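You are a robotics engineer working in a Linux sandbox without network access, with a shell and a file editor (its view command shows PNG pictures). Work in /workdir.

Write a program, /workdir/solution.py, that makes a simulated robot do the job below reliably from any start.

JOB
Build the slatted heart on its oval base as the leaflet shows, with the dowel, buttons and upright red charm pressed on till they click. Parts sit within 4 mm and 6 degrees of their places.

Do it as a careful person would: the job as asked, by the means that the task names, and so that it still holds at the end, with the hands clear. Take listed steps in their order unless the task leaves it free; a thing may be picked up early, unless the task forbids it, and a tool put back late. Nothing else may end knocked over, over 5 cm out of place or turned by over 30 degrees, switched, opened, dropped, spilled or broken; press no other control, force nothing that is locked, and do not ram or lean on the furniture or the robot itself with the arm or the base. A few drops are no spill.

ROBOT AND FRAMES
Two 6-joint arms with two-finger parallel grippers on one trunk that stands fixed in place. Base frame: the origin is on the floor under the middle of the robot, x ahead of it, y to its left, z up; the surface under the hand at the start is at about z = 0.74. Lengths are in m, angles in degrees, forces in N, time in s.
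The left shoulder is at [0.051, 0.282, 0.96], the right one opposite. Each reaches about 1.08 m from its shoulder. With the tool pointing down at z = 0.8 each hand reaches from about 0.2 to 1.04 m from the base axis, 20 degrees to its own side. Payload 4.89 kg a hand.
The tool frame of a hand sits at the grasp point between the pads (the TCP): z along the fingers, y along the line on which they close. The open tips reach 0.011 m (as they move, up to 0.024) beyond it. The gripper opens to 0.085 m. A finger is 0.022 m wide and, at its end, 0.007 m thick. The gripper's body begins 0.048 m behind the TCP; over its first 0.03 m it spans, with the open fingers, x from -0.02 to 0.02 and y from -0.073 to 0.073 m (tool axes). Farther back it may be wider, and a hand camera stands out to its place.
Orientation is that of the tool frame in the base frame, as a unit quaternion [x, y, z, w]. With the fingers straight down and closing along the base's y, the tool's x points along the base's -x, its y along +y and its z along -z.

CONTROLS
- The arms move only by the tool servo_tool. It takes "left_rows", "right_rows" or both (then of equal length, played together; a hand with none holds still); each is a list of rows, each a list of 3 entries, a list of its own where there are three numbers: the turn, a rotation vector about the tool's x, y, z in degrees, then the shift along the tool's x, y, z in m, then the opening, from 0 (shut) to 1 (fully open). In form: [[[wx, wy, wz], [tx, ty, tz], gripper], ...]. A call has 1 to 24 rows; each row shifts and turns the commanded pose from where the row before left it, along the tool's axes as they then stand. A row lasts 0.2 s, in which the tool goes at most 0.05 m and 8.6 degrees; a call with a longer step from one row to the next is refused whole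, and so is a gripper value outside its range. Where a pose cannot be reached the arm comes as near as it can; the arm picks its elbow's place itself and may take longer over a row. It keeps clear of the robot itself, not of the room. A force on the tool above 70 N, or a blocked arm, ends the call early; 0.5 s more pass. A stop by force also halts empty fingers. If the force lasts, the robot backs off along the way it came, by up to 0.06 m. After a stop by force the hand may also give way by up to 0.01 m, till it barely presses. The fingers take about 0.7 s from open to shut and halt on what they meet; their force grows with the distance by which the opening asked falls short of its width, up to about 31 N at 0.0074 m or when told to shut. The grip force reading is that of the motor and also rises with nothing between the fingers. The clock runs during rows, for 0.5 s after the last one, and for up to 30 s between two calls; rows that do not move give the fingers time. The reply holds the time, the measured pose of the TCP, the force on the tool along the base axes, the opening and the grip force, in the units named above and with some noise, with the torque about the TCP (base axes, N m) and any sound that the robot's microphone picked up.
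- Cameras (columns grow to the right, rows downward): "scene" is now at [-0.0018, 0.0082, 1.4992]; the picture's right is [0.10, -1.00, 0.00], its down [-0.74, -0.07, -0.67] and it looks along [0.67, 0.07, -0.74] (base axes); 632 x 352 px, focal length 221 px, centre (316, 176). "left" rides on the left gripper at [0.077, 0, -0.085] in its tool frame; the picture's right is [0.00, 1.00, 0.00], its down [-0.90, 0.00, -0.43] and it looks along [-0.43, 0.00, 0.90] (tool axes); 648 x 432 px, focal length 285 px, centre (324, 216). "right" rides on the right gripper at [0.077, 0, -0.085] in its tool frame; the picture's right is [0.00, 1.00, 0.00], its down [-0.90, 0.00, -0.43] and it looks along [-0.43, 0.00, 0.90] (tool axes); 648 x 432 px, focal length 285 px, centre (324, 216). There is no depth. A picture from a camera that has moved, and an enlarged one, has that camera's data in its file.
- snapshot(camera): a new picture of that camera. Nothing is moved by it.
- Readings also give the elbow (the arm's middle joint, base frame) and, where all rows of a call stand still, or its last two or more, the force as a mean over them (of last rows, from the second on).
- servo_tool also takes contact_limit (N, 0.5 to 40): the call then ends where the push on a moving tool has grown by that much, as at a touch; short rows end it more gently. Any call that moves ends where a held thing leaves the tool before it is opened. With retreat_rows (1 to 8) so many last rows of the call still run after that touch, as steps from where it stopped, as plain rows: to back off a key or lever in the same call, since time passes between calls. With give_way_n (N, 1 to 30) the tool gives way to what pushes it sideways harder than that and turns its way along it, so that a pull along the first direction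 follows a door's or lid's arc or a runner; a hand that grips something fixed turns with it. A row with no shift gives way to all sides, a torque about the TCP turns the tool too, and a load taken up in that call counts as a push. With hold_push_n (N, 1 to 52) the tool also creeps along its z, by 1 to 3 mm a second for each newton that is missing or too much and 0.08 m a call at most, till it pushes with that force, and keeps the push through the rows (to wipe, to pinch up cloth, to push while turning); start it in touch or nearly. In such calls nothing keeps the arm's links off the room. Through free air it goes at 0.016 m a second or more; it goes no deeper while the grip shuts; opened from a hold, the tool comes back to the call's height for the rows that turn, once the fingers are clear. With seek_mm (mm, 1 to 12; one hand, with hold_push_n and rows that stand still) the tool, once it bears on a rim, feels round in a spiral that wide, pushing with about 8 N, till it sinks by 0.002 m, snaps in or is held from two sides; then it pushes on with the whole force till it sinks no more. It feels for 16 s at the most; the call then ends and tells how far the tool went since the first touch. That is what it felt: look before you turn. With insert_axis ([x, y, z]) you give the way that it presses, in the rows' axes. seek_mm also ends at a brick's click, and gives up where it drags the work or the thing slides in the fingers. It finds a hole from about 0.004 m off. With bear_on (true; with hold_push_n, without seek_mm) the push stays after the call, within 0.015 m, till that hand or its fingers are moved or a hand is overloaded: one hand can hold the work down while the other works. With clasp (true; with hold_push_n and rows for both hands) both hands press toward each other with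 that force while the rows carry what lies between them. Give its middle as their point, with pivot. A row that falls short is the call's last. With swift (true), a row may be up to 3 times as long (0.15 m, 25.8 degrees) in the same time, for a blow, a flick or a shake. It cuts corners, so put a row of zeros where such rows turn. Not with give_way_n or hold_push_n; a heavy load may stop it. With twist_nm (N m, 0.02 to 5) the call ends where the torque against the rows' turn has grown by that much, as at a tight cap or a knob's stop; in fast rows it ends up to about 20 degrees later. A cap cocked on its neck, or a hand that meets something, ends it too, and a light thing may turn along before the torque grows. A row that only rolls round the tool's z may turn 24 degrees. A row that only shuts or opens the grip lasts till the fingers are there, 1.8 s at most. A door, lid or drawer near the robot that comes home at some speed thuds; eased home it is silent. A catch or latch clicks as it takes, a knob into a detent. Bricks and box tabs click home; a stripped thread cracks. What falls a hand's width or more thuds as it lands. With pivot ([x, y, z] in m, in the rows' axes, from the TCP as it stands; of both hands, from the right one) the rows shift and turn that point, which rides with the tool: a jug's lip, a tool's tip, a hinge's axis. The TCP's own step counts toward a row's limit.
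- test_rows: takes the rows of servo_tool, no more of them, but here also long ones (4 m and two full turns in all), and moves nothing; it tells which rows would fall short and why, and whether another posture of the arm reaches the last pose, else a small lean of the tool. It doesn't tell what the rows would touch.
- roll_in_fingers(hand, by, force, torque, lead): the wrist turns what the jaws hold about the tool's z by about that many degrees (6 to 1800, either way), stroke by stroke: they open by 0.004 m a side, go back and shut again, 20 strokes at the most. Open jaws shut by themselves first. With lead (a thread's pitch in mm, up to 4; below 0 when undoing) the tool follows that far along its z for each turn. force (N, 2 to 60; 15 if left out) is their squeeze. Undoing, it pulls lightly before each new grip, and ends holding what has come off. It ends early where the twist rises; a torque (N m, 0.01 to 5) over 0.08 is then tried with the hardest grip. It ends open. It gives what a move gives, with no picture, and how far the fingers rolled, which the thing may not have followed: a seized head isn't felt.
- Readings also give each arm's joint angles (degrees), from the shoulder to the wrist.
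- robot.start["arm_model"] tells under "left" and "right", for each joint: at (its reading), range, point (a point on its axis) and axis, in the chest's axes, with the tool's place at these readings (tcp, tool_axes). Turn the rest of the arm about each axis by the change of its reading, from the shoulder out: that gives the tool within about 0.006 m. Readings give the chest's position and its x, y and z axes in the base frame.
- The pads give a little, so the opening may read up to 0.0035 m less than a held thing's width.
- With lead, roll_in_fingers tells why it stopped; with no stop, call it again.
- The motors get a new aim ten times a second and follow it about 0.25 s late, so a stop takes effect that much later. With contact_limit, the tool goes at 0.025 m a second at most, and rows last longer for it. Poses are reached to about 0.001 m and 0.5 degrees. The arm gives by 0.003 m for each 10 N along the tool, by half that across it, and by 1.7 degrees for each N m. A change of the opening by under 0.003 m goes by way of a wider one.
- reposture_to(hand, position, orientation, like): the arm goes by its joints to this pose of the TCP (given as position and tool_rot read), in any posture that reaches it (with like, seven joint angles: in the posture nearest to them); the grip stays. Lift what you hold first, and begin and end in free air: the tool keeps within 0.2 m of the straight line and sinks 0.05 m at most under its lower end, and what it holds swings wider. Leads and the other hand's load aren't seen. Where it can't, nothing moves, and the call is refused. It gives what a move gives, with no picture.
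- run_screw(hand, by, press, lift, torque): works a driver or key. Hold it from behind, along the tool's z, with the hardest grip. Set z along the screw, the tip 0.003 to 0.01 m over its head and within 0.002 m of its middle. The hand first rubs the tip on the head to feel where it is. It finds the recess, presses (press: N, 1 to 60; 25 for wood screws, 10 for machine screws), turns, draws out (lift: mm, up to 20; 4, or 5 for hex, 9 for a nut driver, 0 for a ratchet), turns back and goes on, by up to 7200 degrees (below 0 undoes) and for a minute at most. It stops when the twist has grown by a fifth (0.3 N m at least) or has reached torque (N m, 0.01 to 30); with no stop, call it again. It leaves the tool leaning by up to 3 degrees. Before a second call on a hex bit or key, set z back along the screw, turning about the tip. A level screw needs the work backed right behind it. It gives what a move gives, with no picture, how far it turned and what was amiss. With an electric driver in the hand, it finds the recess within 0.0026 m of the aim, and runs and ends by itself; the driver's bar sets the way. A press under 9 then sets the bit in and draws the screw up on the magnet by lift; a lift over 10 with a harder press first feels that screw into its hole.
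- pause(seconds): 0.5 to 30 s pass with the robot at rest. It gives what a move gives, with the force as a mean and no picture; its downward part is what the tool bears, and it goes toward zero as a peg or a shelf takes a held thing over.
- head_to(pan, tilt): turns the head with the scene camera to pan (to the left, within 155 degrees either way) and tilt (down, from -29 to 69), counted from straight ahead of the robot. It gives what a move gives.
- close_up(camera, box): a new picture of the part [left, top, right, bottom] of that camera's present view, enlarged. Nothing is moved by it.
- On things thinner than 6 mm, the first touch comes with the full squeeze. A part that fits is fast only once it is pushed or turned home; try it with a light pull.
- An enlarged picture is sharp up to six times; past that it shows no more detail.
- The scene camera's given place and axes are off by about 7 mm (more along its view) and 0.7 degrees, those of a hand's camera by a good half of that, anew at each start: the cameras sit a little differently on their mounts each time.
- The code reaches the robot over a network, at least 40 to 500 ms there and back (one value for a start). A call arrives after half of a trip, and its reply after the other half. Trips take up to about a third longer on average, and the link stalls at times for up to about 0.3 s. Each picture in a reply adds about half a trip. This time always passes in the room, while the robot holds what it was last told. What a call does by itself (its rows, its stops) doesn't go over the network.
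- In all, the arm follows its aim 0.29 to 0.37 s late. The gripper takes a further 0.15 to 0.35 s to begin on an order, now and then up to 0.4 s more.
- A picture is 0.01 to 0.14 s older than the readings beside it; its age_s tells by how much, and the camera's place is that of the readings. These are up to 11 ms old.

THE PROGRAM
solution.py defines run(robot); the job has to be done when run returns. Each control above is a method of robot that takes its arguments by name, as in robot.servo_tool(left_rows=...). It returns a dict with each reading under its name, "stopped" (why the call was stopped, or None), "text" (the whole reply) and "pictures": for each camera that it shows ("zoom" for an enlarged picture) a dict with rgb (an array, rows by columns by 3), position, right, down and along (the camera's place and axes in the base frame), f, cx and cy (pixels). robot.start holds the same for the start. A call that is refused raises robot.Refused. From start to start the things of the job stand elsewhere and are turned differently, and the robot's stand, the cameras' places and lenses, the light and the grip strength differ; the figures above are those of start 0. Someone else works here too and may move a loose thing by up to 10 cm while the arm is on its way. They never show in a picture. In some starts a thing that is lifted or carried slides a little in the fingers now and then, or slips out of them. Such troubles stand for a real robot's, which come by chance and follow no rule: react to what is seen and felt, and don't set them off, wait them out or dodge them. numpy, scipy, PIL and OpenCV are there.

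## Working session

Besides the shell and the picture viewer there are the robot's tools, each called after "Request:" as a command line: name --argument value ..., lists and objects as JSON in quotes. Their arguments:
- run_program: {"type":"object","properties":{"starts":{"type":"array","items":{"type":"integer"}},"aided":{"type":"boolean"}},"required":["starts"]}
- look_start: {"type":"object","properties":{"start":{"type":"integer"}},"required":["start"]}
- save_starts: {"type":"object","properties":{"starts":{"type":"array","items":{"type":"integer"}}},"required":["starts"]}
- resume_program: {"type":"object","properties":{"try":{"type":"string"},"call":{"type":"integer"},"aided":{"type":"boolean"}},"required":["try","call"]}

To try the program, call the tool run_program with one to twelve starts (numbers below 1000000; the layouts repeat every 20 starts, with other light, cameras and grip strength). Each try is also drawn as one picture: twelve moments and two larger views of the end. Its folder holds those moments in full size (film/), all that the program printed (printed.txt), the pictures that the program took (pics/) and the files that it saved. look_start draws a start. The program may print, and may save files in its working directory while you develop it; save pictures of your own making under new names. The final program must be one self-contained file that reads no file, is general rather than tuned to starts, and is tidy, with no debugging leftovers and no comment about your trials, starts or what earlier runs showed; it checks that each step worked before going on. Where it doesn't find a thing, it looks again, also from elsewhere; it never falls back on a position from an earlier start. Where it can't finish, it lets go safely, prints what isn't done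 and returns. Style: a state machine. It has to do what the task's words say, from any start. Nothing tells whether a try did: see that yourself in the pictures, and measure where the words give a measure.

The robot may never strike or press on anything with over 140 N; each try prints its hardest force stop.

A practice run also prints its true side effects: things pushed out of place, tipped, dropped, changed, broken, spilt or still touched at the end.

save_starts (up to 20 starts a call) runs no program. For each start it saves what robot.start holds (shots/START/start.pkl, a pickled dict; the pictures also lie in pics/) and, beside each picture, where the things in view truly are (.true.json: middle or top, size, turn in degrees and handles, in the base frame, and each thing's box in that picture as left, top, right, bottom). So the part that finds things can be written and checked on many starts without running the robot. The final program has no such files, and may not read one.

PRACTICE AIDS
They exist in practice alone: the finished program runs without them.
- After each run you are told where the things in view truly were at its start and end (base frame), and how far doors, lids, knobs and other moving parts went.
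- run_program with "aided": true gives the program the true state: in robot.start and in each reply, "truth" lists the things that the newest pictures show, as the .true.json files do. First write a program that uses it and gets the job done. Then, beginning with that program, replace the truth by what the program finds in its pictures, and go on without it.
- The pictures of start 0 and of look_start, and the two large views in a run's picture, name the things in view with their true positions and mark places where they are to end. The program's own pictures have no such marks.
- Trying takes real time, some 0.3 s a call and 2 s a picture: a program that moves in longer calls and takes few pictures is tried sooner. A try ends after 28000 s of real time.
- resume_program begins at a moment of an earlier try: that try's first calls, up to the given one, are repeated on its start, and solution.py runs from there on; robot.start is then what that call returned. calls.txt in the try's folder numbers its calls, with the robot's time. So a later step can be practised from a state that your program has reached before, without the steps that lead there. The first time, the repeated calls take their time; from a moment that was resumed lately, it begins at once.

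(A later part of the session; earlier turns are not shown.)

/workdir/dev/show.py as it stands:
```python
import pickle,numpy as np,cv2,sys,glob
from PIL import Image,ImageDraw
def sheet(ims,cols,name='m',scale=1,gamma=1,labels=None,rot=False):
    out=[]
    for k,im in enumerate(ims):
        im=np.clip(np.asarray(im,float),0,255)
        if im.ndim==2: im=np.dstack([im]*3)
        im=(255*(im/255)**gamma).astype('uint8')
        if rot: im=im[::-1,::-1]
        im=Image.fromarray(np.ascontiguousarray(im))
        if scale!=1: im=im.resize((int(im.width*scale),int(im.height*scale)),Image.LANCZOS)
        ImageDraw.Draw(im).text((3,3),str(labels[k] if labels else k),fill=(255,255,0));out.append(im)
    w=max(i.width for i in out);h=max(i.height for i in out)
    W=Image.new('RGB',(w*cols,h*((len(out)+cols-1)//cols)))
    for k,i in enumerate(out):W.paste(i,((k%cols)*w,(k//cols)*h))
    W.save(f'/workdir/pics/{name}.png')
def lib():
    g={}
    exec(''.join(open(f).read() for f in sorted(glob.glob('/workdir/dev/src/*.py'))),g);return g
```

```bash
cd /workdir; cat dev/src/38_scene.py dev/src/39_planner.py
```

```text
# ------------------------------------------------------ what is known of the table

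class Scene:
    """The trays, the leaflet, the loose parts and the parts that are built in."""

    def __init__(self, trays, leaflet, edge):
        self.trays, self.leaflet, self.edge = trays, Thing(LEAFLET, leaflet), edge
        self.loose, self.built, self.dowel_in_holder = [], [], True
        corners = np.vstack([points_of(tray.layers()) for tray in trays])
        self.low, self.high = corners.min(0)[:2], corners.max(0)[:2]
        self.zone = np.array([(edge, self.low[1] - 230), self.high + (190, 110)])
        self.walls = [box((-500, 2000), (-2000, min(-610, self.low[1] - 270)), (0, 2000)),
                      box((leaflet[0, 3] + 170, 2000), (-2000, 2000), (0, 2000))]

    def all(self, kind):
        return [thing for thing in self.loose if thing.kind is kind]

    def find_built(self, kind):
        return next((thing for thing in self.built if thing.kind is kind), None)

    @property
    def rails(self):
        return Thing(RAILS, self.trays[1].pose)

    @property
    def stand(self):
        return self.find_built(STAND) or self.all(STAND)[0]

    def host(self, seat):
        return self.find_built(seat.host) or self.all(seat.host)[0]

    def riders(self, host):
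        """The host and the parts that move with it."""
        if host not in self.built:
            return [host]
        return self.built if host.kind is STAND else self.built[self.built.index(self.find_built(FRAME)):]

    def displace(self, host, pose):
        change = pose @ inverse(host.pose)
        for thing in self.riders(host):
            thing.pose = change @ thing.pose

    @staticmethod
    def shown(things, trusted):
        """The layers of parts that are built together, seen from the front. Slats and beads
        have some play, so their outlines count only if they are named as trusted."""
        layers = []
        for thing in things:
            layers += thing.layers(thing in trusted or thing.kind is BUTTON and trusted[0].kind is FRAME)
            if thing.kind in SLATS:
                layers.append(PEG_ENDS.moved(thing.pose, trusted[0].kind is FRAME))
        return layers

    def build_in(self, seat):
        host = self.host(seat)
        if seat.kind is DOWEL:
            host.kind = STAND
        else:
            self.built.append(Thing(seat.kind, host.pose @ seat.pose))

    def forget(self, thing):
        standing_dowel = thing.kind in (DOWEL, HOLDER) and self.dowel_in_holder
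        gone = self.all(DOWEL) + self.all(HOLDER) if standing_dowel else [thing]
        self.loose = [other for other in self.loose if other not in gone or other.kind is STAND]

    def without(self, thing):
        return self.with_heart(self.built, [other for other in self.loose if other is not thing])

    def with_heart(self, built, loose):
        """The same table with other parts on it, for planning ahead."""
        other = copy.copy(self)
        other.built, other.loose = built, loose
        return other

    def level(self, kind, point):
        """The height of what a thing of this kind would lie on there."""
        for tray in self.trays:
            if (np.abs(apply(inverse(tray.pose), point)[:2]) < (137, 157)).all():
                return TABLE + (13 if tray is self.trays[1] and kind in (*SLATS, FRAME) else 5)
        if self.built and kind in SMALL_PARTS and length(apply(inverse(self.stand.pose), point)[:2] / (79, 55)) < 1:
            return TABLE + 19
        return TABLE

    def obstacles(self, without=()):
        things = [*self.trays, self.rails, self.leaflet, *self.loose, *self.built]
        return self.walls + [piece for thing in things if thing not in without for piece in thing.boxes()]

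    @staticmethod
    def covers(view, things, above=0.0):
        """Where the things show, as far as they reach above this height."""
        layers = [layer for thing in things for layer in thing.layers() if points_of([layer])[:, 2].max() > above]
        return cv2.dilate(silhouette(view, layers), np.ones((5, 5))) > 0.2

    def update(self, view, cover):
        """Takes in a picture from above: drops what is plainly gone, adds what shows."""
        ground = view.on_level(np.indices(view.size).T, TABLE)
        hidden = (cover[::2, ::2] > 0) | (ground[..., 0] < self.edge + 5)
        if hidden.mean() > 0.95:
            return
        masks = colour_masks(view, hidden)
        masks["black"] &= ~self.covers(view, self.built + self.all(STAND))
        hidden |= self.covers(view, [self.leaflet, *self.built], TABLE + 25)
        zone = ((ground[..., :2] > self.zone[0]) & (ground[..., :2] < self.zone[1])).all(2)
        zone &= (length(ground - place(view.camera)) < 760) & (view.depth(ground) > 0)
        clear = zone & ~hidden & ~self.covers(view, self.all(DOWEL) if self.dowel_in_holder else [])
        clear[:12] = clear[-12:] = clear[:, :12] = clear[:, -12:] = False
        glare = (view.rgb.min(2) > 248)[zone].mean() > 0.3 if zone.any() else True
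        for thing in [thing for thing in self.loose if thing.kind is not STAND and not glare]:
            shape = silhouette(view, thing.layers()) > 0.6
            if shape.any() and clear[shape].mean() > 0.9 and masks[thing.kind.colour][shape].mean() < 0.25:
                self.forget(thing)
        for kinds in ((BASE, BLACK, DOWEL), (WHITE,), (BLUE,), (PURPLE,), (CHARM,), (FRAME, HOLDER), (BEAD, BUTTON)):
            if FRAME in kinds:
                hidden |= self.covers(view, [self.rails, *self.all(PURPLE)]) | masks["black"]
            if BEAD in kinds:
                hidden |= self.covers(view, self.all(FRAME) + self.all(HOLDER))
            wanted = [kind for kind in kinds if self.still_needed(kind) and not (kind is DOWEL and self.dowel_in_holder)]
            for thing in spot(view, masks[kinds[0].colour], hidden, zone, wanted, self.level):
                self.add(thing)

    def still_needed(self, kind):
        if kind in (BASE, DOWEL) and self.all(STAND) + self.built:
            return 0
        return kind.count - sum(thing.kind is kind for thing in self.built)

    def lacks(self, kind):
        return len(self.all(kind)) < self.still_needed(kind)

    def add(self, thing):
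        """Notes a sighting, unless a larger or better one stands for the same thing."""
        def overlap(small, large):
            return min(piece.distance(small.middle) for piece in large.boxes()) < 4

        rivals = [other for other in self.loose if other.kind is thing.kind and thing.kind.count == 1
                  or other.kind.colour == thing.kind.colour and (overlap(thing, other) or overlap(other, thing))]
        if any((rival.kind.round, -rival.quality) <= (thing.kind.round, -thing.quality) for rival in rivals):
            return
        known = next((rival for rival in rivals if rival.kind is thing.kind), thing)
        known.pose, known.quality = thing.pose, thing.quality
        self.loose = [other for other in self.loose if other not in rivals] + [known]
        if known.kind is HOLDER and self.dowel_in_holder:
            self.loose = [other for other in self.loose if other.kind is not DOWEL] + [Thing(DOWEL, known.pose)]

    def measure_trays(self, view, cover):
        """Corrects the places of the trays whose rims show in a close picture."""
        near = [layer for thing in self.loose for layer in thing.layers() if view.depth(points_of([layer])).min() > 15]
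        cover = np.maximum(cover, 255 * (cv2.dilate(draw(view, near, np.eye(4))[0], np.ones((11, 11))) > 0)).astype(np.uint8)
        for tray in self.trays:
            if len(outline_samples(view, TRAY.layers, tray.pose, cover)[0]) > 50:
                found = best_fit([(greenness(view), TRAY.layers, cover)], [tray.pose], (4, 4, 0.01, 0.01, 0.01, 0.3), 8)
                if found.support > 0.8:
                    tray.pose = flat(*place(found.pose)[:2], TABLE, heading(found.pose))

    def spot_stand(self, view, cover):
        """Looks for the stand's base anywhere near its last place."""
        stand = self.stand
        hidden = cover[::2, ::2] > 0
        masks = colour_masks(view, hidden)
        hidden |= masks["wood"] | masks["white"] | masks["blue"] | masks["purple"]
        zone = length(view.on_level(np.indices(view.size).T, TABLE + 10) - place(stand.pose)) < 240
        found = spot(view, masks["black"], hidden, zone, [BASE], lambda kind, point: TABLE)
        if found:
            pose = max(found, key=lambda thing: thing.quality).pose
            self.displace(stand, pose @ turn(Z, 180 * (abs(wrap(heading(pose) - heading(stand.pose))) > 90)))


# ------------------------------------------------------------------- planning

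APPROACH, LOOK_GAP = 60.0, 40.0
STUBBORN = 3
SHOVES = [(5, (0, 25, 45)), (3, (25, 45)), (1.8, (45,)), (1.2, (45, 60))]
PARKED = {hand: joints_for(hand, downward((380, y, 1190), 180, 0))[0] for hand, y in zip(HANDS, (400, -400))}
OTHER = dict(zip(HANDS, HANDS[::-1]))


def arm_balls(hand, joints, gap):
    """A whole arm as balls (x, y, z, radius) in the base frame."""
    poses, links = forward(hand, joints)
    tool = np.vstack([hand_balls(gap), finger_balls(gap)[::3]])
    return np.c_[np.vstack([links[0], carried(poses, tool)[0]]), np.r_[LINK_RADII, tool[:, 3]]]


@dataclass
class Stroke:
    """A checked straight way of the tool: its pose at the work and the posture to begin in."""
    pose: np.ndarray
    joints: np.ndarray
    cost: float
    gap: float


@dataclass
class Plan:
    thing: Thing
    hand: str
    grip: Grip
    stroke: Stroke
    cost: float


def best_stroke(space, poses, way, fingers_meet, postures=(False,), like=None, limit=np.inf):
    """Of some tool poses, the one whose way is free and the easiest to reach, or None."""
    like = PARKED[space.hand] if like is None else like
    ways = np.array([way(pose) for pose in poses])
    options = []
    for flipped in postures:
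        joints = joints_for(space.hand, ways, flipped).reshape(len(ways), -1, 6)
        effort = length((joints[:, 0] - like) * JOINT_COST) / 30 + 5 * flipped
        effort += np.maximum(np.abs(joints[..., 5]).max(1) - 155, 0) / 3 + np.maximum(28 - joints[..., 2].min(1), 0) / 2
        smooth = np.abs(np.diff(joints, axis=1)).max((1, 2)) < 40
        options += [(effort[k], poses[k], joints[k]) for k in np.flatnonzero(smooth)]
    best = None
    for effort, pose, joints in sorted(options, key=lambda option: option[0]):
        if effort >= (best.cost if best else limit):
            break
        room = space.room(joints, fingers_meet).min()
        cost = effort + 2.5 * max(0, 5 - room)
        if room > 0.3 and cost < (best.cost if best else limit):
            best = Stroke(pose, joints[0], cost, space.gap)
    return best


def lowest_tip(pose, gap):
    return apply(pose, [(x, y * (gap / 2 + 7), fingertip(gap)) for x in (-11, 11) for y in (-1, 1)])[:, 2].min()


def pick_way(pose):
    return [pose @ shift(0, 0, -back) for back in (APPROACH, 35, 18, 7, 0)] + [shift(0, 0, up) @ pose for up in (25, APPROACH)]


def put_way(pose):
    return pick_way(pose)[::-1]


class Planner:
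    """Finds strokes for one arm among the scene's things, the other arm standing as given."""

    def __init__(self, scene, hand, other_arm=None):
        self.scene, self.hand = scene, hand
        self.other_arm = arm_balls(OTHER[hand], PARKED[OTHER[hand]], FULL_GAP) if other_arm is None else other_arm

    def space(self, gap, without=(), load=()):
        return Space(self.hand, gap, self.scene.obstacles(without), self.other_arm, load)

    def at_table(self, thing, poses, width, way, like=None, limit=np.inf):
        """The best stroke to take a thing from where it lies, or to leave it there."""
        level = self.scene.level(BUTTON, place(thing.pose))
        poses = [pose for pose in poses if lowest_tip(pose, width) > level + 0.2]
        best = None
        for spare, penalty in ((11, 0), (6, 5)) if poses else ():
            space = self.space(min(width + spare, FULL_GAP), [thing])
            standing_up = [piece for piece in space.boxes if piece.top > level + 1]
            found = best_stroke(space, poses, way, standing_up, like=like, limit=(best.cost if best else limit) - penalty)
            if found:
                best, best.cost = found, found.cost + penalty
        return best

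    def pick(self, thing, grip, like=None, limit=np.inf):
        poses = [thing.pose @ spin @ grip.pose for spin in thing.kind.spins]
        return self.at_table(thing, poses, grip.width, pick_way, like, limit)

    def put(self, thing, hold, width):
        """The best stroke to lay a thing down; it is let go a little above the face if the fingers reach past it."""
        poses = [thing.pose @ spin @ inverse(hold) for spin in thing.kind.spins]
        rise = self.scene.level(BUTTON, place(thing.pose)) + 0.6 - lowest_tip(poses[0], width)
        return self.at_table(thing, [shift(0, 0, max(rise, 0)) @ pose for pose in poses], width, put_way) if rise < 12 else None

    def slide(self, thing, poses, offset, above):
        """The best stroke that sets the shut fingers down in one of the poses and moves them by the offset."""
        def way(pose):
            return [shift(0, 0, up) @ shift(share * offset) @ pose
                    for share, up in ((0, APPROACH), (0, 20), (0, 0), (0.3, 0), (0.6, 0), (1, 0), (1, APPROACH))]

        space = self.space(0, [thing])
        standing_up = [piece for piece in space.boxes if piece.top > above]
        room = room_around(carried(np.array(poses), space.fingers), space.fingers[:, 3], standing_up)
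        poses = [pose for pose, free in zip(poses, room > 0.5) if free]
        return best_stroke(space, poses, way, standing_up) if poses else None

    def drag(self, thing, offset):
        """The best stroke to move a thing along with the fingers pressed on its top."""
        top = thing.boxes()[0].top
        poses = [grip((*thing.middle[:2], top + abs(tilt) / 6), side, tilt, 0).pose
                 for side in range(0, 360, 30) for tilt in (0, -15, 15, 30)]
        return self.slide(thing, poses, offset, top - 2)

    def shove(self, thing, offset, overlap, leans):
        """The best stroke to push a thing with the fingers' narrow side, which reaches past the
        point of contact by the overlap. Leaning over the thing, they get into a narrow gap."""
        ahead, points = unit(offset), points_of(thing.layers())
        across, level = np.cross(Z, ahead), self.scene.level(BUTTON, thing.middle)
        poses = []
        for lean in np.radians(leans):
            flank, down = np.cos(lean) * ahead - np.sin(lean) * Z, -np.sin(lean) * ahead - np.cos(lean) * Z
            edge = points[np.argmin(points @ (flank - 0.02 * Z))] + overlap * down - ahead
            edge += across * ((thing.middle - edge) @ across) + max(level + 2 - edge[2], 0) * Z
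            for way, aside in itertools.product((1, -1), (0, -3, 3)):
                poses.append(shift(edge + aside * across - 11 * flank - fingertip(0) * down))
                poses[-1][:3, :3] = np.c_[way * flank, way * np.cross(down, flank), down]
        return self.slide(thing, poses, offset, level + 1)

    def mount(self, seat, hold, width, like=None):
        """The best stroke that brings a part, held like this, to its seat."""
        seated = self.scene.host(seat).pose @ seat.pose
        outward = seated[:3, :3] @ seat.axis
        last = DEEP_GRIP + SLAT + 3 if seat.kind in SLATS else 0

        def way(pose):
            ahead = [shift(out * outward) @ pose for out in np.linspace(seat.travel + LOOK_GAP, last, 6)]
            return ahead + [ahead[-1] @ shift(0, 0, -back) for back in (25, APPROACH)]

        poses = [seated @ spin @ inverse(hold) for spin in seat.kind.spins]
        space = self.space(width + 7)
        passed = self.scene.obstacles([self.scene.host(seat)]) if seat.kind is BEAD else space.boxes
        return best_stroke(space, poses, way, passed, (False, True), like)

    def steady(self):
        """The best stroke to take hold of the frame from behind."""
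        frame = self.scene.find_built(FRAME)
        ideal = self.scene.stand.pose @ FRAME_SEAT.pose
        space = self.space(FULL_GAP - 3, [frame])
        found = []
        for grip in STEADYING_GRIPS:
            stroke = best_stroke(space, [ideal @ grip.pose], lambda pose: pick_way(pose)[:5], [])
            found += [(stroke.cost + grip.cost, stroke)] if stroke else []
        return min(found, key=lambda option: option[0])[1] if found else None

    def mountable(self, seat):
        """The grips with which the part can be mounted, each with that stroke, best first."""
        pairs = [(grip, self.mount(seat, inverse(grip.pose), grip.width)) for grip in seat.kind.grips]
        return sorted((pair for pair in pairs if pair[1]), key=lambda pair: pair[0].cost + pair[1].cost)

    def fetch(self, thing, mountable, like=None):
        """The best plan to pick a thing up with one of these grips, or None."""
        best = None
        for grip, mount in mountable:
            spent = grip.cost + mount.cost
            stroke = self.pick(thing, grip, like, best.cost - spent if best else np.inf)
            if stroke:
                best = Plan(thing, self.hand, grip, stroke, spent + stroke.cost)
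        return best

    def look_at(self, point, distance, directions):
        """A free posture from which the camera sees the point, from the first direction that has one."""
        space = self.space(FULL_GAP)
        for side, tilt in directions:
            ray = place(NOMINAL_MOUNT) + distance * turn(Y, -12)[:3, 2]
            joints = joints_for(self.hand, downward(point, side, tilt) @ shift(-ray))[0]
            if not np.isnan(joints).any() and joints[2] > 20 and space.room(joints)[0] > 15:
                return joints
        return None


def planner_for(scene, hand, seat):
    """The planner for mounting a part with this hand, the other steadying the frame if need be."""
    if not seat.in_front:
        return Planner(scene, hand)
    hold = Planner(scene, OTHER[hand]).steady()
    return hold and Planner(scene, hand, arm_balls(OTHER[hand], joints_for(OTHER[hand], hold.pose)[0], 68))


class Prospects:
    """The ways in which the hands could fetch and mount the part for one seat."""

    def __init__(self, scene, seat):
        self.scene, self.seat, self.known = scene, seat, {}

    def grips(self, hand):
        if hand not in self.known:
            planner = planner_for(self.scene, hand, self.seat)
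            self.known[hand] = planner, planner.mountable(self.seat) if planner else []
        return self.known[hand]

    def best(self, things, first_hand=None, enough=np.inf):
        """The best plan for any of the things; the second hand counts if the first has none that is easy enough."""
        first_hand = first_hand or ("left" if self.seat.kind in SLATS else "right")
        found = []
        for penalty, hand in ((0, first_hand), (5, OTHER[first_hand])):
            planner, options = self.grips(hand)
            plans = [planner.fetch(thing, options) for thing in things] if options else []
            found += [(plan.cost + penalty - 5 * plan.thing.quality, plan) for plan in plans if plan]
            if found and min(cost for cost, _ in found) < enough:
                break
        return min(found, key=lambda option: option[0])[1] if found else None


def workable(scene, site):
    """Whether the arms can do the hardest steps on a heart that stands near this site."""
    for number, hand, drift in ((5, "left", (14, 6)), (16, "right", (-6, -6)), (17, "right", (14, -6)), (4, "right", (0, 0)),
                                (8, "left", (-6, 6)), (9, "right", (14, -6)), (15, "right", (0, 0))):
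        seat = LEAFLET_ORDER[number]
        planner = planner_for(scene.with_heart(finished_heart(shift(*drift, 0) @ site)[:number], []), hand, seat)
        if not planner or not any(planner.mount(seat, inverse(grip.pose), grip.width) for grip in seat.kind.grips):
            return False
    return True


def choose_site(scene, stand):
    """A pose for the stand between the trays, its heart facing the robot."""
    stuck = [thing for thing in scene.loose if thing.handled >= STUBBORN and thing is not stand]
    fixed = [piece for thing in (*scene.trays, scene.leaflet, *stuck) for piece in thing.boxes()]
    others = np.array([place(thing.pose) for thing in scene.loose if thing is not stand])
    outline = oval(0, 3)
    sites = np.array([flat(x, y, TABLE, yaw) for x in np.arange(scene.edge + 72, scene.high[0] - 40, 15)
                      for y in np.arange(*(tray.pose[1, 3] for tray in scene.trays), 8) for yaw in range(-110, -69, 10)])
    room = room_around(carried(sites, outline), np.zeros(len(outline)), fixed)
    crowd = np.clip(3 - cdist(sites[:, :3, 3], others) / 55, 0, 1).sum(1)
    ideal = np.clip(scene.edge + 150, 550, 600)
    costs = [abs(site[0, 3] - ideal) / 18 + abs(heading(site) + 90) / 5 for site in sites] + crowd + np.maximum(25 - room, 0) / 3
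    for k in [k for k in np.argsort(costs) if room[k] > 7][:600:3]:
        if workable(scene, sites[k]):
            return sites[k]
    raise Trouble("there is no room to build between the trays")


def outline_of(thing):
    return np.vstack([piece.balls() for piece in thing.boxes()])


def room_for(thing, boxes):
    outline = outline_of(thing)
    return room_around(outline[None, :, :3], outline[:, 3], boxes)[0]


def blocked(scene, site):
    """Whether a part that could not be moved lies on the site."""
    return any(thing.handled >= STUBBORN and room_for(thing, Thing(STAND, site).boxes()) < 7
               for thing in scene.loose if thing.kind is not STAND)


def in_the_way(scene, site):
    """The loose parts that lie on this site, or could not be fetched in their turn for the stand on it."""
    whole = finished_heart(site)
    loose = [thing for thing in scene.loose if thing.kind is not STAND]
    for kind in (*SLATS, FRAME, CHARM, BEAD, BUTTON):
        step = max(k for k, seat in enumerate(LEAFLET_ORDER) if seat.kind is kind)
        prospects = Prospects(scene.with_heart(whole[:step], loose), LEAFLET_ORDER[step])
        for thing in scene.all(kind):
            if thing.handled < STUBBORN and length(place(thing.pose) - place(site)) < 280:
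                if room_for(thing, whole[0].boxes()) < 14 or not prospects.best([thing]):
                    yield thing, prospects


def ways_out(scene, thing):
    """Offsets by which a thing can slide to where it has more room, the shortest first."""
    level = scene.level(thing.kind, place(thing.pose))
    boxes = [piece for piece in scene.obstacles([thing]) if piece.top > level + 1]
    scant = min(room_for(thing, boxes), 2) - 0.5
    tray = min(scene.trays, key=lambda tray: length(place(tray.pose) - thing.middle))
    for distance in (20, 35, 55, 80):
        ways = [(offset, [room_for(Thing(thing.kind, shift(share * offset) @ thing.pose), boxes)
                          for share in np.linspace(0, 1, distance // 6 + 1)])
                for offset in at_height(circle(distance, count=16), 0) @ tray.pose[:3, :3].T]
        for offset, rooms in sorted(ways, key=lambda way: -way[1][-1]):
            if min(rooms) > scant and thing.middle[0] + offset[0] > scene.edge + 30:
                yield offset


def free_spots(scene, thing, rest=0):
    """Poses in which the thing could lie well clear of everything, the handiest first."""
    kind = thing.kind
    outline = outline_of(Thing(kind, np.eye(4)))
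    handy = place(scene.trays[kind in SLATS].pose) * (1, 0.8, 1) - (40, 0, 0)
    handy[0] = np.clip(handy[0], 480, 680)
    spots = [flat(x, y, scene.level(kind, (x, y, TABLE)), yaw - 90)
             for x in np.arange(scene.edge + 50, scene.high[0], 30) for y in np.arange(scene.low[1] - 80, scene.high[1], 30)
             for yaw in kind.headings(rest, 45)]
    spots.sort(key=lambda spot: length(place(spot) - handy) + length(place(spot) - place(thing.pose)) / 2
               + abs(wrap(heading(spot) + 90)) / 4)
    levels = np.array([spot[2, 3] for spot in spots])
    spots = np.array(spots) @ kind.rests[rest]
    points = carried(spots, outline)
    room = np.zeros(len(spots))
    for level in np.unique(levels):
        room[levels == level] = room_around(points[levels == level], outline[:, 3],
                                            [piece for piece in scene.obstacles([thing]) if piece.top > level + 1])
    room[(points[..., 0].min(1) < scene.edge + 25) | (levels > TABLE + 15)] = 0
    return [*spots[room > 26], *spots[(room > 12) & (room <= 26)]]
```

```bash
cd /workdir; cat dev/off.py; sed -n '/^def fit/,/^def best_fit/p' dev/src/30_vision.py; sed -n '/^def best_fit/,/^def /p' dev/src/30_vision.py
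```

```text
import sys;sys.path.insert(0,'/workdir/dev')
from show import *
import glob as _g,time,json
exec(''.join(open(f).read() for f in sorted(_g.glob('/workdir/dev/src/*.py'))))
np.set_printoptions(precision=2,suppress=True,linewidth=200)
def mkview(d,mount=None):
    v=View(dict(rgb=d['rgb'],f=d['f'],cx=d['centre'][0]+.5,cy=d['centre'][1]+.5),d['tool'],NOMINAL_MOUNT if mount is None else mount,d['gap'])
    if mount is None: v.camera=d['camera']
    return v
def load(f): return pickle.load(open(f,'rb'))
def overlay(view,layers,pose,cover=None,gamma=.7,up=1):
    im=(255*(view.rgb/255)**gamma).astype('uint8')
    if up!=1: im=cv2.resize(im,None,fx=up,fy=up,interpolation=cv2.INTER_CUBIC)
    P,N=outline_samples(view,layers,pose,cover)
    if len(P):
        px=view.project(apply(pose,P));m,c=nearest_edges(cv2.GaussianBlur(view.rgb,(0,0),.9),px,N,3)
        for p,mm,cc in zip((px+.5)*up-.5,m,c):
            im[min(int(round(p[1])),im.shape[0]-1),min(int(round(p[0])),im.shape[1]-1)]=(0,255,0) if abs(mm)<1 and cc>4 else (255,0,255)
    return im
def sight(run,n):
    d=load(f'{rdir(run)}/v{n:03d}.pkl');v=mkview(d['view']);L=[]
    for shapes,pose,counts in d['layers']:
        S=[]
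        for cls,dd in shapes: o=object.__new__(globals()[cls]);o.__dict__.update(dd);S.append(o)
        L.append(Layer(S,pose,counts))
    cover=None if d['cover'] is None else np.unpackbits(d['cover']).reshape(2*v.size[1],-1)*255
    return v,L,cover,d
KINDS={k.name:k for k in(*PARTS,HOLDER,DOWEL,STAND,*globals().get('ODD_KINDS',()))}
def state(run,k):
    d=load(f'{rdir(run)}/states.pkl')[k];q=d['scene'];s=Scene([Thing(TRAY,p) for p in q['trays']],q['leaflet'],q.get('edge',q['trays'][0][0,3]-208));s.dowel_in_holder=q['dih']
    s.loose=[Thing(KINDS[n],p,k) for n,p,k in q['loose']];s.built=[Thing(KINDS[n],p) for n,p in q['built']]
    return s,d
def rdir(run): return '/workdir/runs/'+run.replace('_','_start')
def first(run,step,k=0):
    L=load(rdir(run)+'/states.pkl');return state(run,[j for j,d in enumerate(L) if d['step']==step][k])
def listing(s): return [(t.kind.name[:6],place(t.pose).round().astype(int).tolist(),round(heading(t.pose)),t.rest) for t in s.loose]
def survey_looks(run,n=4):
    d=load(rdir(run)+'/states.pkl')[0];out=[]
    for f in [f for f in sorted(glob.glob(rdir(run)+'/pics/*.png')) if f.endswith(('left.png','right.png')) and '000_' not in f][:n]:
        j=json.load(open(f[:-3]+'json'));j['rgb']=np.array(Image.open(f).convert('RGB'));h=f.split('_')[-1][:-4]
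        cam=shift(1000*np.array(j['position']));cam[:3,:3]=Rotation.from_matrix(np.array([j['right'],j['down'],j['along']]).T).as_matrix()
        v=View(j,cam@inverse(NOMINAL_MOUNT),d['arms'][h]['mount'],85);out.append((v,gripper_cover(v)))
    return out
def fit(sights, guess, spread, search=0.0, reach=1.5):
    """Moves a model till its outlines lie on the edges in some pictures.

    Each sight is (view, layers, cover). The spread says how far the pose may be from the
    guess, along and about the model's own axes. The result's support is the share of the
    outline that lies on edges, its doubt the remaining uncertainty along the same axes.
    """
    images = [cv2.GaussianBlur(view.rgb, (0, 0), 0.9) for view, _, _ in sights]
    stiffness = np.diag(1 / np.maximum(np.asarray(spread, float), 1e-3) ** 2)
    pose, result = guess, Fit(guess, 0.0, np.asarray(spread, float))
    rounds = [None] * (search > 0) + [reach, reach, reach / 2, reach / 2, 0.45, 0.3, 0.3]
    for radius in rounds:
        rows, misses, contrasts, limits = [], [], [], []
        for (view, layers, cover), image in zip(sights, images):
            points, normals = outline_samples(view, layers, pose, cover)
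            if len(points) < 12:
                continue
            world = apply(pose, points)
            pixels, scale = view.project(world), view.f / view.depth(world)
            limit = max(2.0, (radius or search) * np.median(scale))
            if radius is None:
                miss = normals @ best_offset(view, pixels, normals, limit)
                contrast, limit = np.full(len(miss), 20.0), 1000.0
            else:
                miss, contrast = nearest_edges(image, pixels, normals, limit)
            outward = np.c_[normals, -(normals * (pixels - view.centre)).sum(1) / view.f] * scale[:, None]
            outward = outward @ view.camera[:3, :3].T @ pose[:3, :3]
            rows.append(np.c_[outward, np.radians(np.cross(points, outward))])
            misses.append(miss)
            contrasts.append(contrast)
            limits.append(np.full(len(miss), limit))
        if not rows:
            return Fit(guess, 0.0, result.doubt)
        rows = np.vstack(rows)
        miss, contrast, limit = map(np.concatenate, (misses, contrasts, limits))
        step = np.zeros(6)
        for tolerance in (1.0, 0.6, 0.4, 0.3):
            weight = np.clip((contrast - 2) / 12, 0, 1) / (1 + ((miss - rows @ step) / (tolerance * limit)) ** 2) ** 2
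            weight *= 0.5 / np.minimum(limit / 2, 4)
            normal_matrix = rows.T @ (rows * weight[:, None]) + stiffness
            step = np.linalg.solve(normal_matrix, rows.T @ (weight * miss) - stiffness @ difference(guess, pose))
        pose = pose @ nudge(step)
        on_edge = (contrast > 4) & (np.abs(miss - rows @ step) < 0.6 * limit)
        result = Fit(pose, float(on_edge.mean()), np.sqrt(np.diag(np.linalg.inv(normal_matrix))))
    return result


def better(plain, unusual):
    """Of two fits, the unusual one only if it is clearly the better."""
    return unusual if unusual.support > plain.support + 0.1 else plain


def best_fit(sights, guesses, spread, search):
def best_fit(sights, guesses, spread, search):
    """The best fit from any of the guesses; the search narrows while the support is poor."""
    fits = [fit(sights, guess, spread, search) for guess in guesses]
    for radius in (search / 3, 0.0):
        best = max(fits, key=lambda found: found.support)
        if best.support > 0.8 or not search:
            break
        fits += [fit(sights, guess, spread, radius) for guess in (best.pose, guesses[0])]
    return max(fits, key=lambda found: found.support)


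def shows_hole(view, point):
```

```bash
cd /workdir; awk '/^== mount step 7 /{p=1} /^== check step 7 /{p=0} p' runs/053_start61/log.txt | cut -c1-170; awk '/^== mount step 8 /{p=1} /^== check step 8 /{p=0} p' runs/053_start60/log.txt | cut -c1-170;  awk '/^== mount step 7 /{p=1} /^== check step 7 /{p=0} p' runs/043_start4/log.txt | cut -c1-170; sed -n '312,330p' runs/053_start74/calls.txt | cut -c1-250
```

```text
== mount step 7 #313 t631.8 cpu35
  fit50 #318 measure_hold s0.95 d [ 0.19  0.08  0.   -0.12  0.05 -0.16] at [484.7  44.4 965.6]
  fit51 #319 measure_host s0.80 d [-0.71 -0.04  1.35 -0.   -0.29  0.2 ] at [557.9   1.8 953.2]
  fit52 #320 measure_host s0.71 d [ 0.07  0.01 -0.   -0.   -0.    0.  ] at [557.9   1.7 953.2]
   #326 t660.3 l n15 p [509.1  45.2 965.6] F [1.2, -1.9, -1.2] g 0.0309  STOP row 14   | o [563.1   1.3 956.6]
   #327 t679.1 l n3 p [522.   44.8 967.3] F [-7.9, 0.8, 0.1] g 0.0309    | o [565.8   0.8 957.5]
   gap 0.0 -> 0.0
== push step 7 #331 t685.8 cpu37
   gap 0.0 -> 0.0
   #337 t696.3 l n9 p [508.9   1.  966.1] F [0.1, -0.1, 0.6] g 0.0    | o [563.4   1.3 956.6]
== mount step 8 #376 t627.5 cpu37
  fit49 #379 measure_hold s0.83 d [ 0.07 -0.03 -0.    0.1   0.27  0.14] at [ 529.8  139.1 1017.8]
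  fit50 #379 measure_hold s0.85 d [ 0.04 -0.07 -0.14  0.08  0.47  0.12] at [ 529.6  139.  1017.9]
  fit51 #380 measure_host s0.64 d [ 0.01 -0.28  1.49  0.28 -0.58 -0.43] at [603.5  91.5 953.3]
  fit52 #381 measure_host s0.56 d [ 0.02  0.23 -0.    0.    0.    0.  ] at [603.5  91.5 953.5]
   #384 t644.0 l n15 p [ 556.2  140.1 1017.8] F [0.0, -0.2, 0.3] g 0.053  STOP row 14   | o [ 604.    91.2 1003.9]
   #385 t663.5 l n3 p [ 577.4  144.4 1022.3] F [-7.4, -5.0, -8.1] g 0.053    | o [ 606.4   92.5 1006.9]
   gap 0.0 -> 0.0
== push step 8 #389 t670.5 cpu40
   gap 0.0 -> 0.0
   #396 t680.4 l n9 p [ 554.4   89.6 1011.4] F [-0.3, -0.3, -0.7] g 0.0    | o [ 603.8   91.3 1004.3]
== mount step 7 #350 t610.7 cpu43
  fit46 #353 measure_hold s0.66 d [-0.28  0.33  0.01 -0.07  0.26 -0.09] at [586.8  55.4 966.9]
  fit47 #353 measure_hold s0.96 d [ 0.01  0.02 -0.36 -0.04  2.46 -0.05] at [586.7  55.9 966.5]
  fit48 #354 measure_host s0.76 d [-0.34 -0.29  0.4  -1.07  0.96 -0.56] at [660.9  12.7 953. ]
  fit49 #355 measure_host s0.54 d [-0.1   0.62 -0.    0.    0.    0.  ] at [660.9  12.8 953.6]
   #361 t631.8 l n14 p [611.1  54.8 968.7] F [-0.8, 0.7, -0.3] g 0.0308  STOP row 13   | o [ 662.    11.2 1003. ]
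   #362 t640.6 l n3 p [625.2  55.  964.8] F [-1.0, -0.2, 0.6] g 0.0308  STOP row 3 (  it sank and bears again, or is held from two sides; the com | o [ 665.    11.  1003.
== push step 7 #365 t645.2 cpu47
   gap 0.0 -> 0.0001
   #370 t654.0 l n9 p [610.9  11.8 966.7] F [1.0, 0.4, -1.1] g 0.0001    | o [ 665.    10.9 1003.3]
312 539.5 s servo_tool
313 540.6 s servo_tool
314 541.8 s servo_tool
315 545.2 s servo_tool
316 563.4 s servo_tool
317 564.7 s servo_tool
318 565.8 s servo_tool
319 567.2 s servo_tool
320 568.7 s servo_tool
321 569.6 s servo_tool
322 571.8 s servo_tool
323 573.1 s servo_tool
324 574.2 s servo_tool
325 575.4 s servo_tool
326 576.5 s servo_tool
327 579.2 s servo_tool
328 581.0 s servo_tool
329 582.7 s servo_tool
330 584.5 s servo_tool
```

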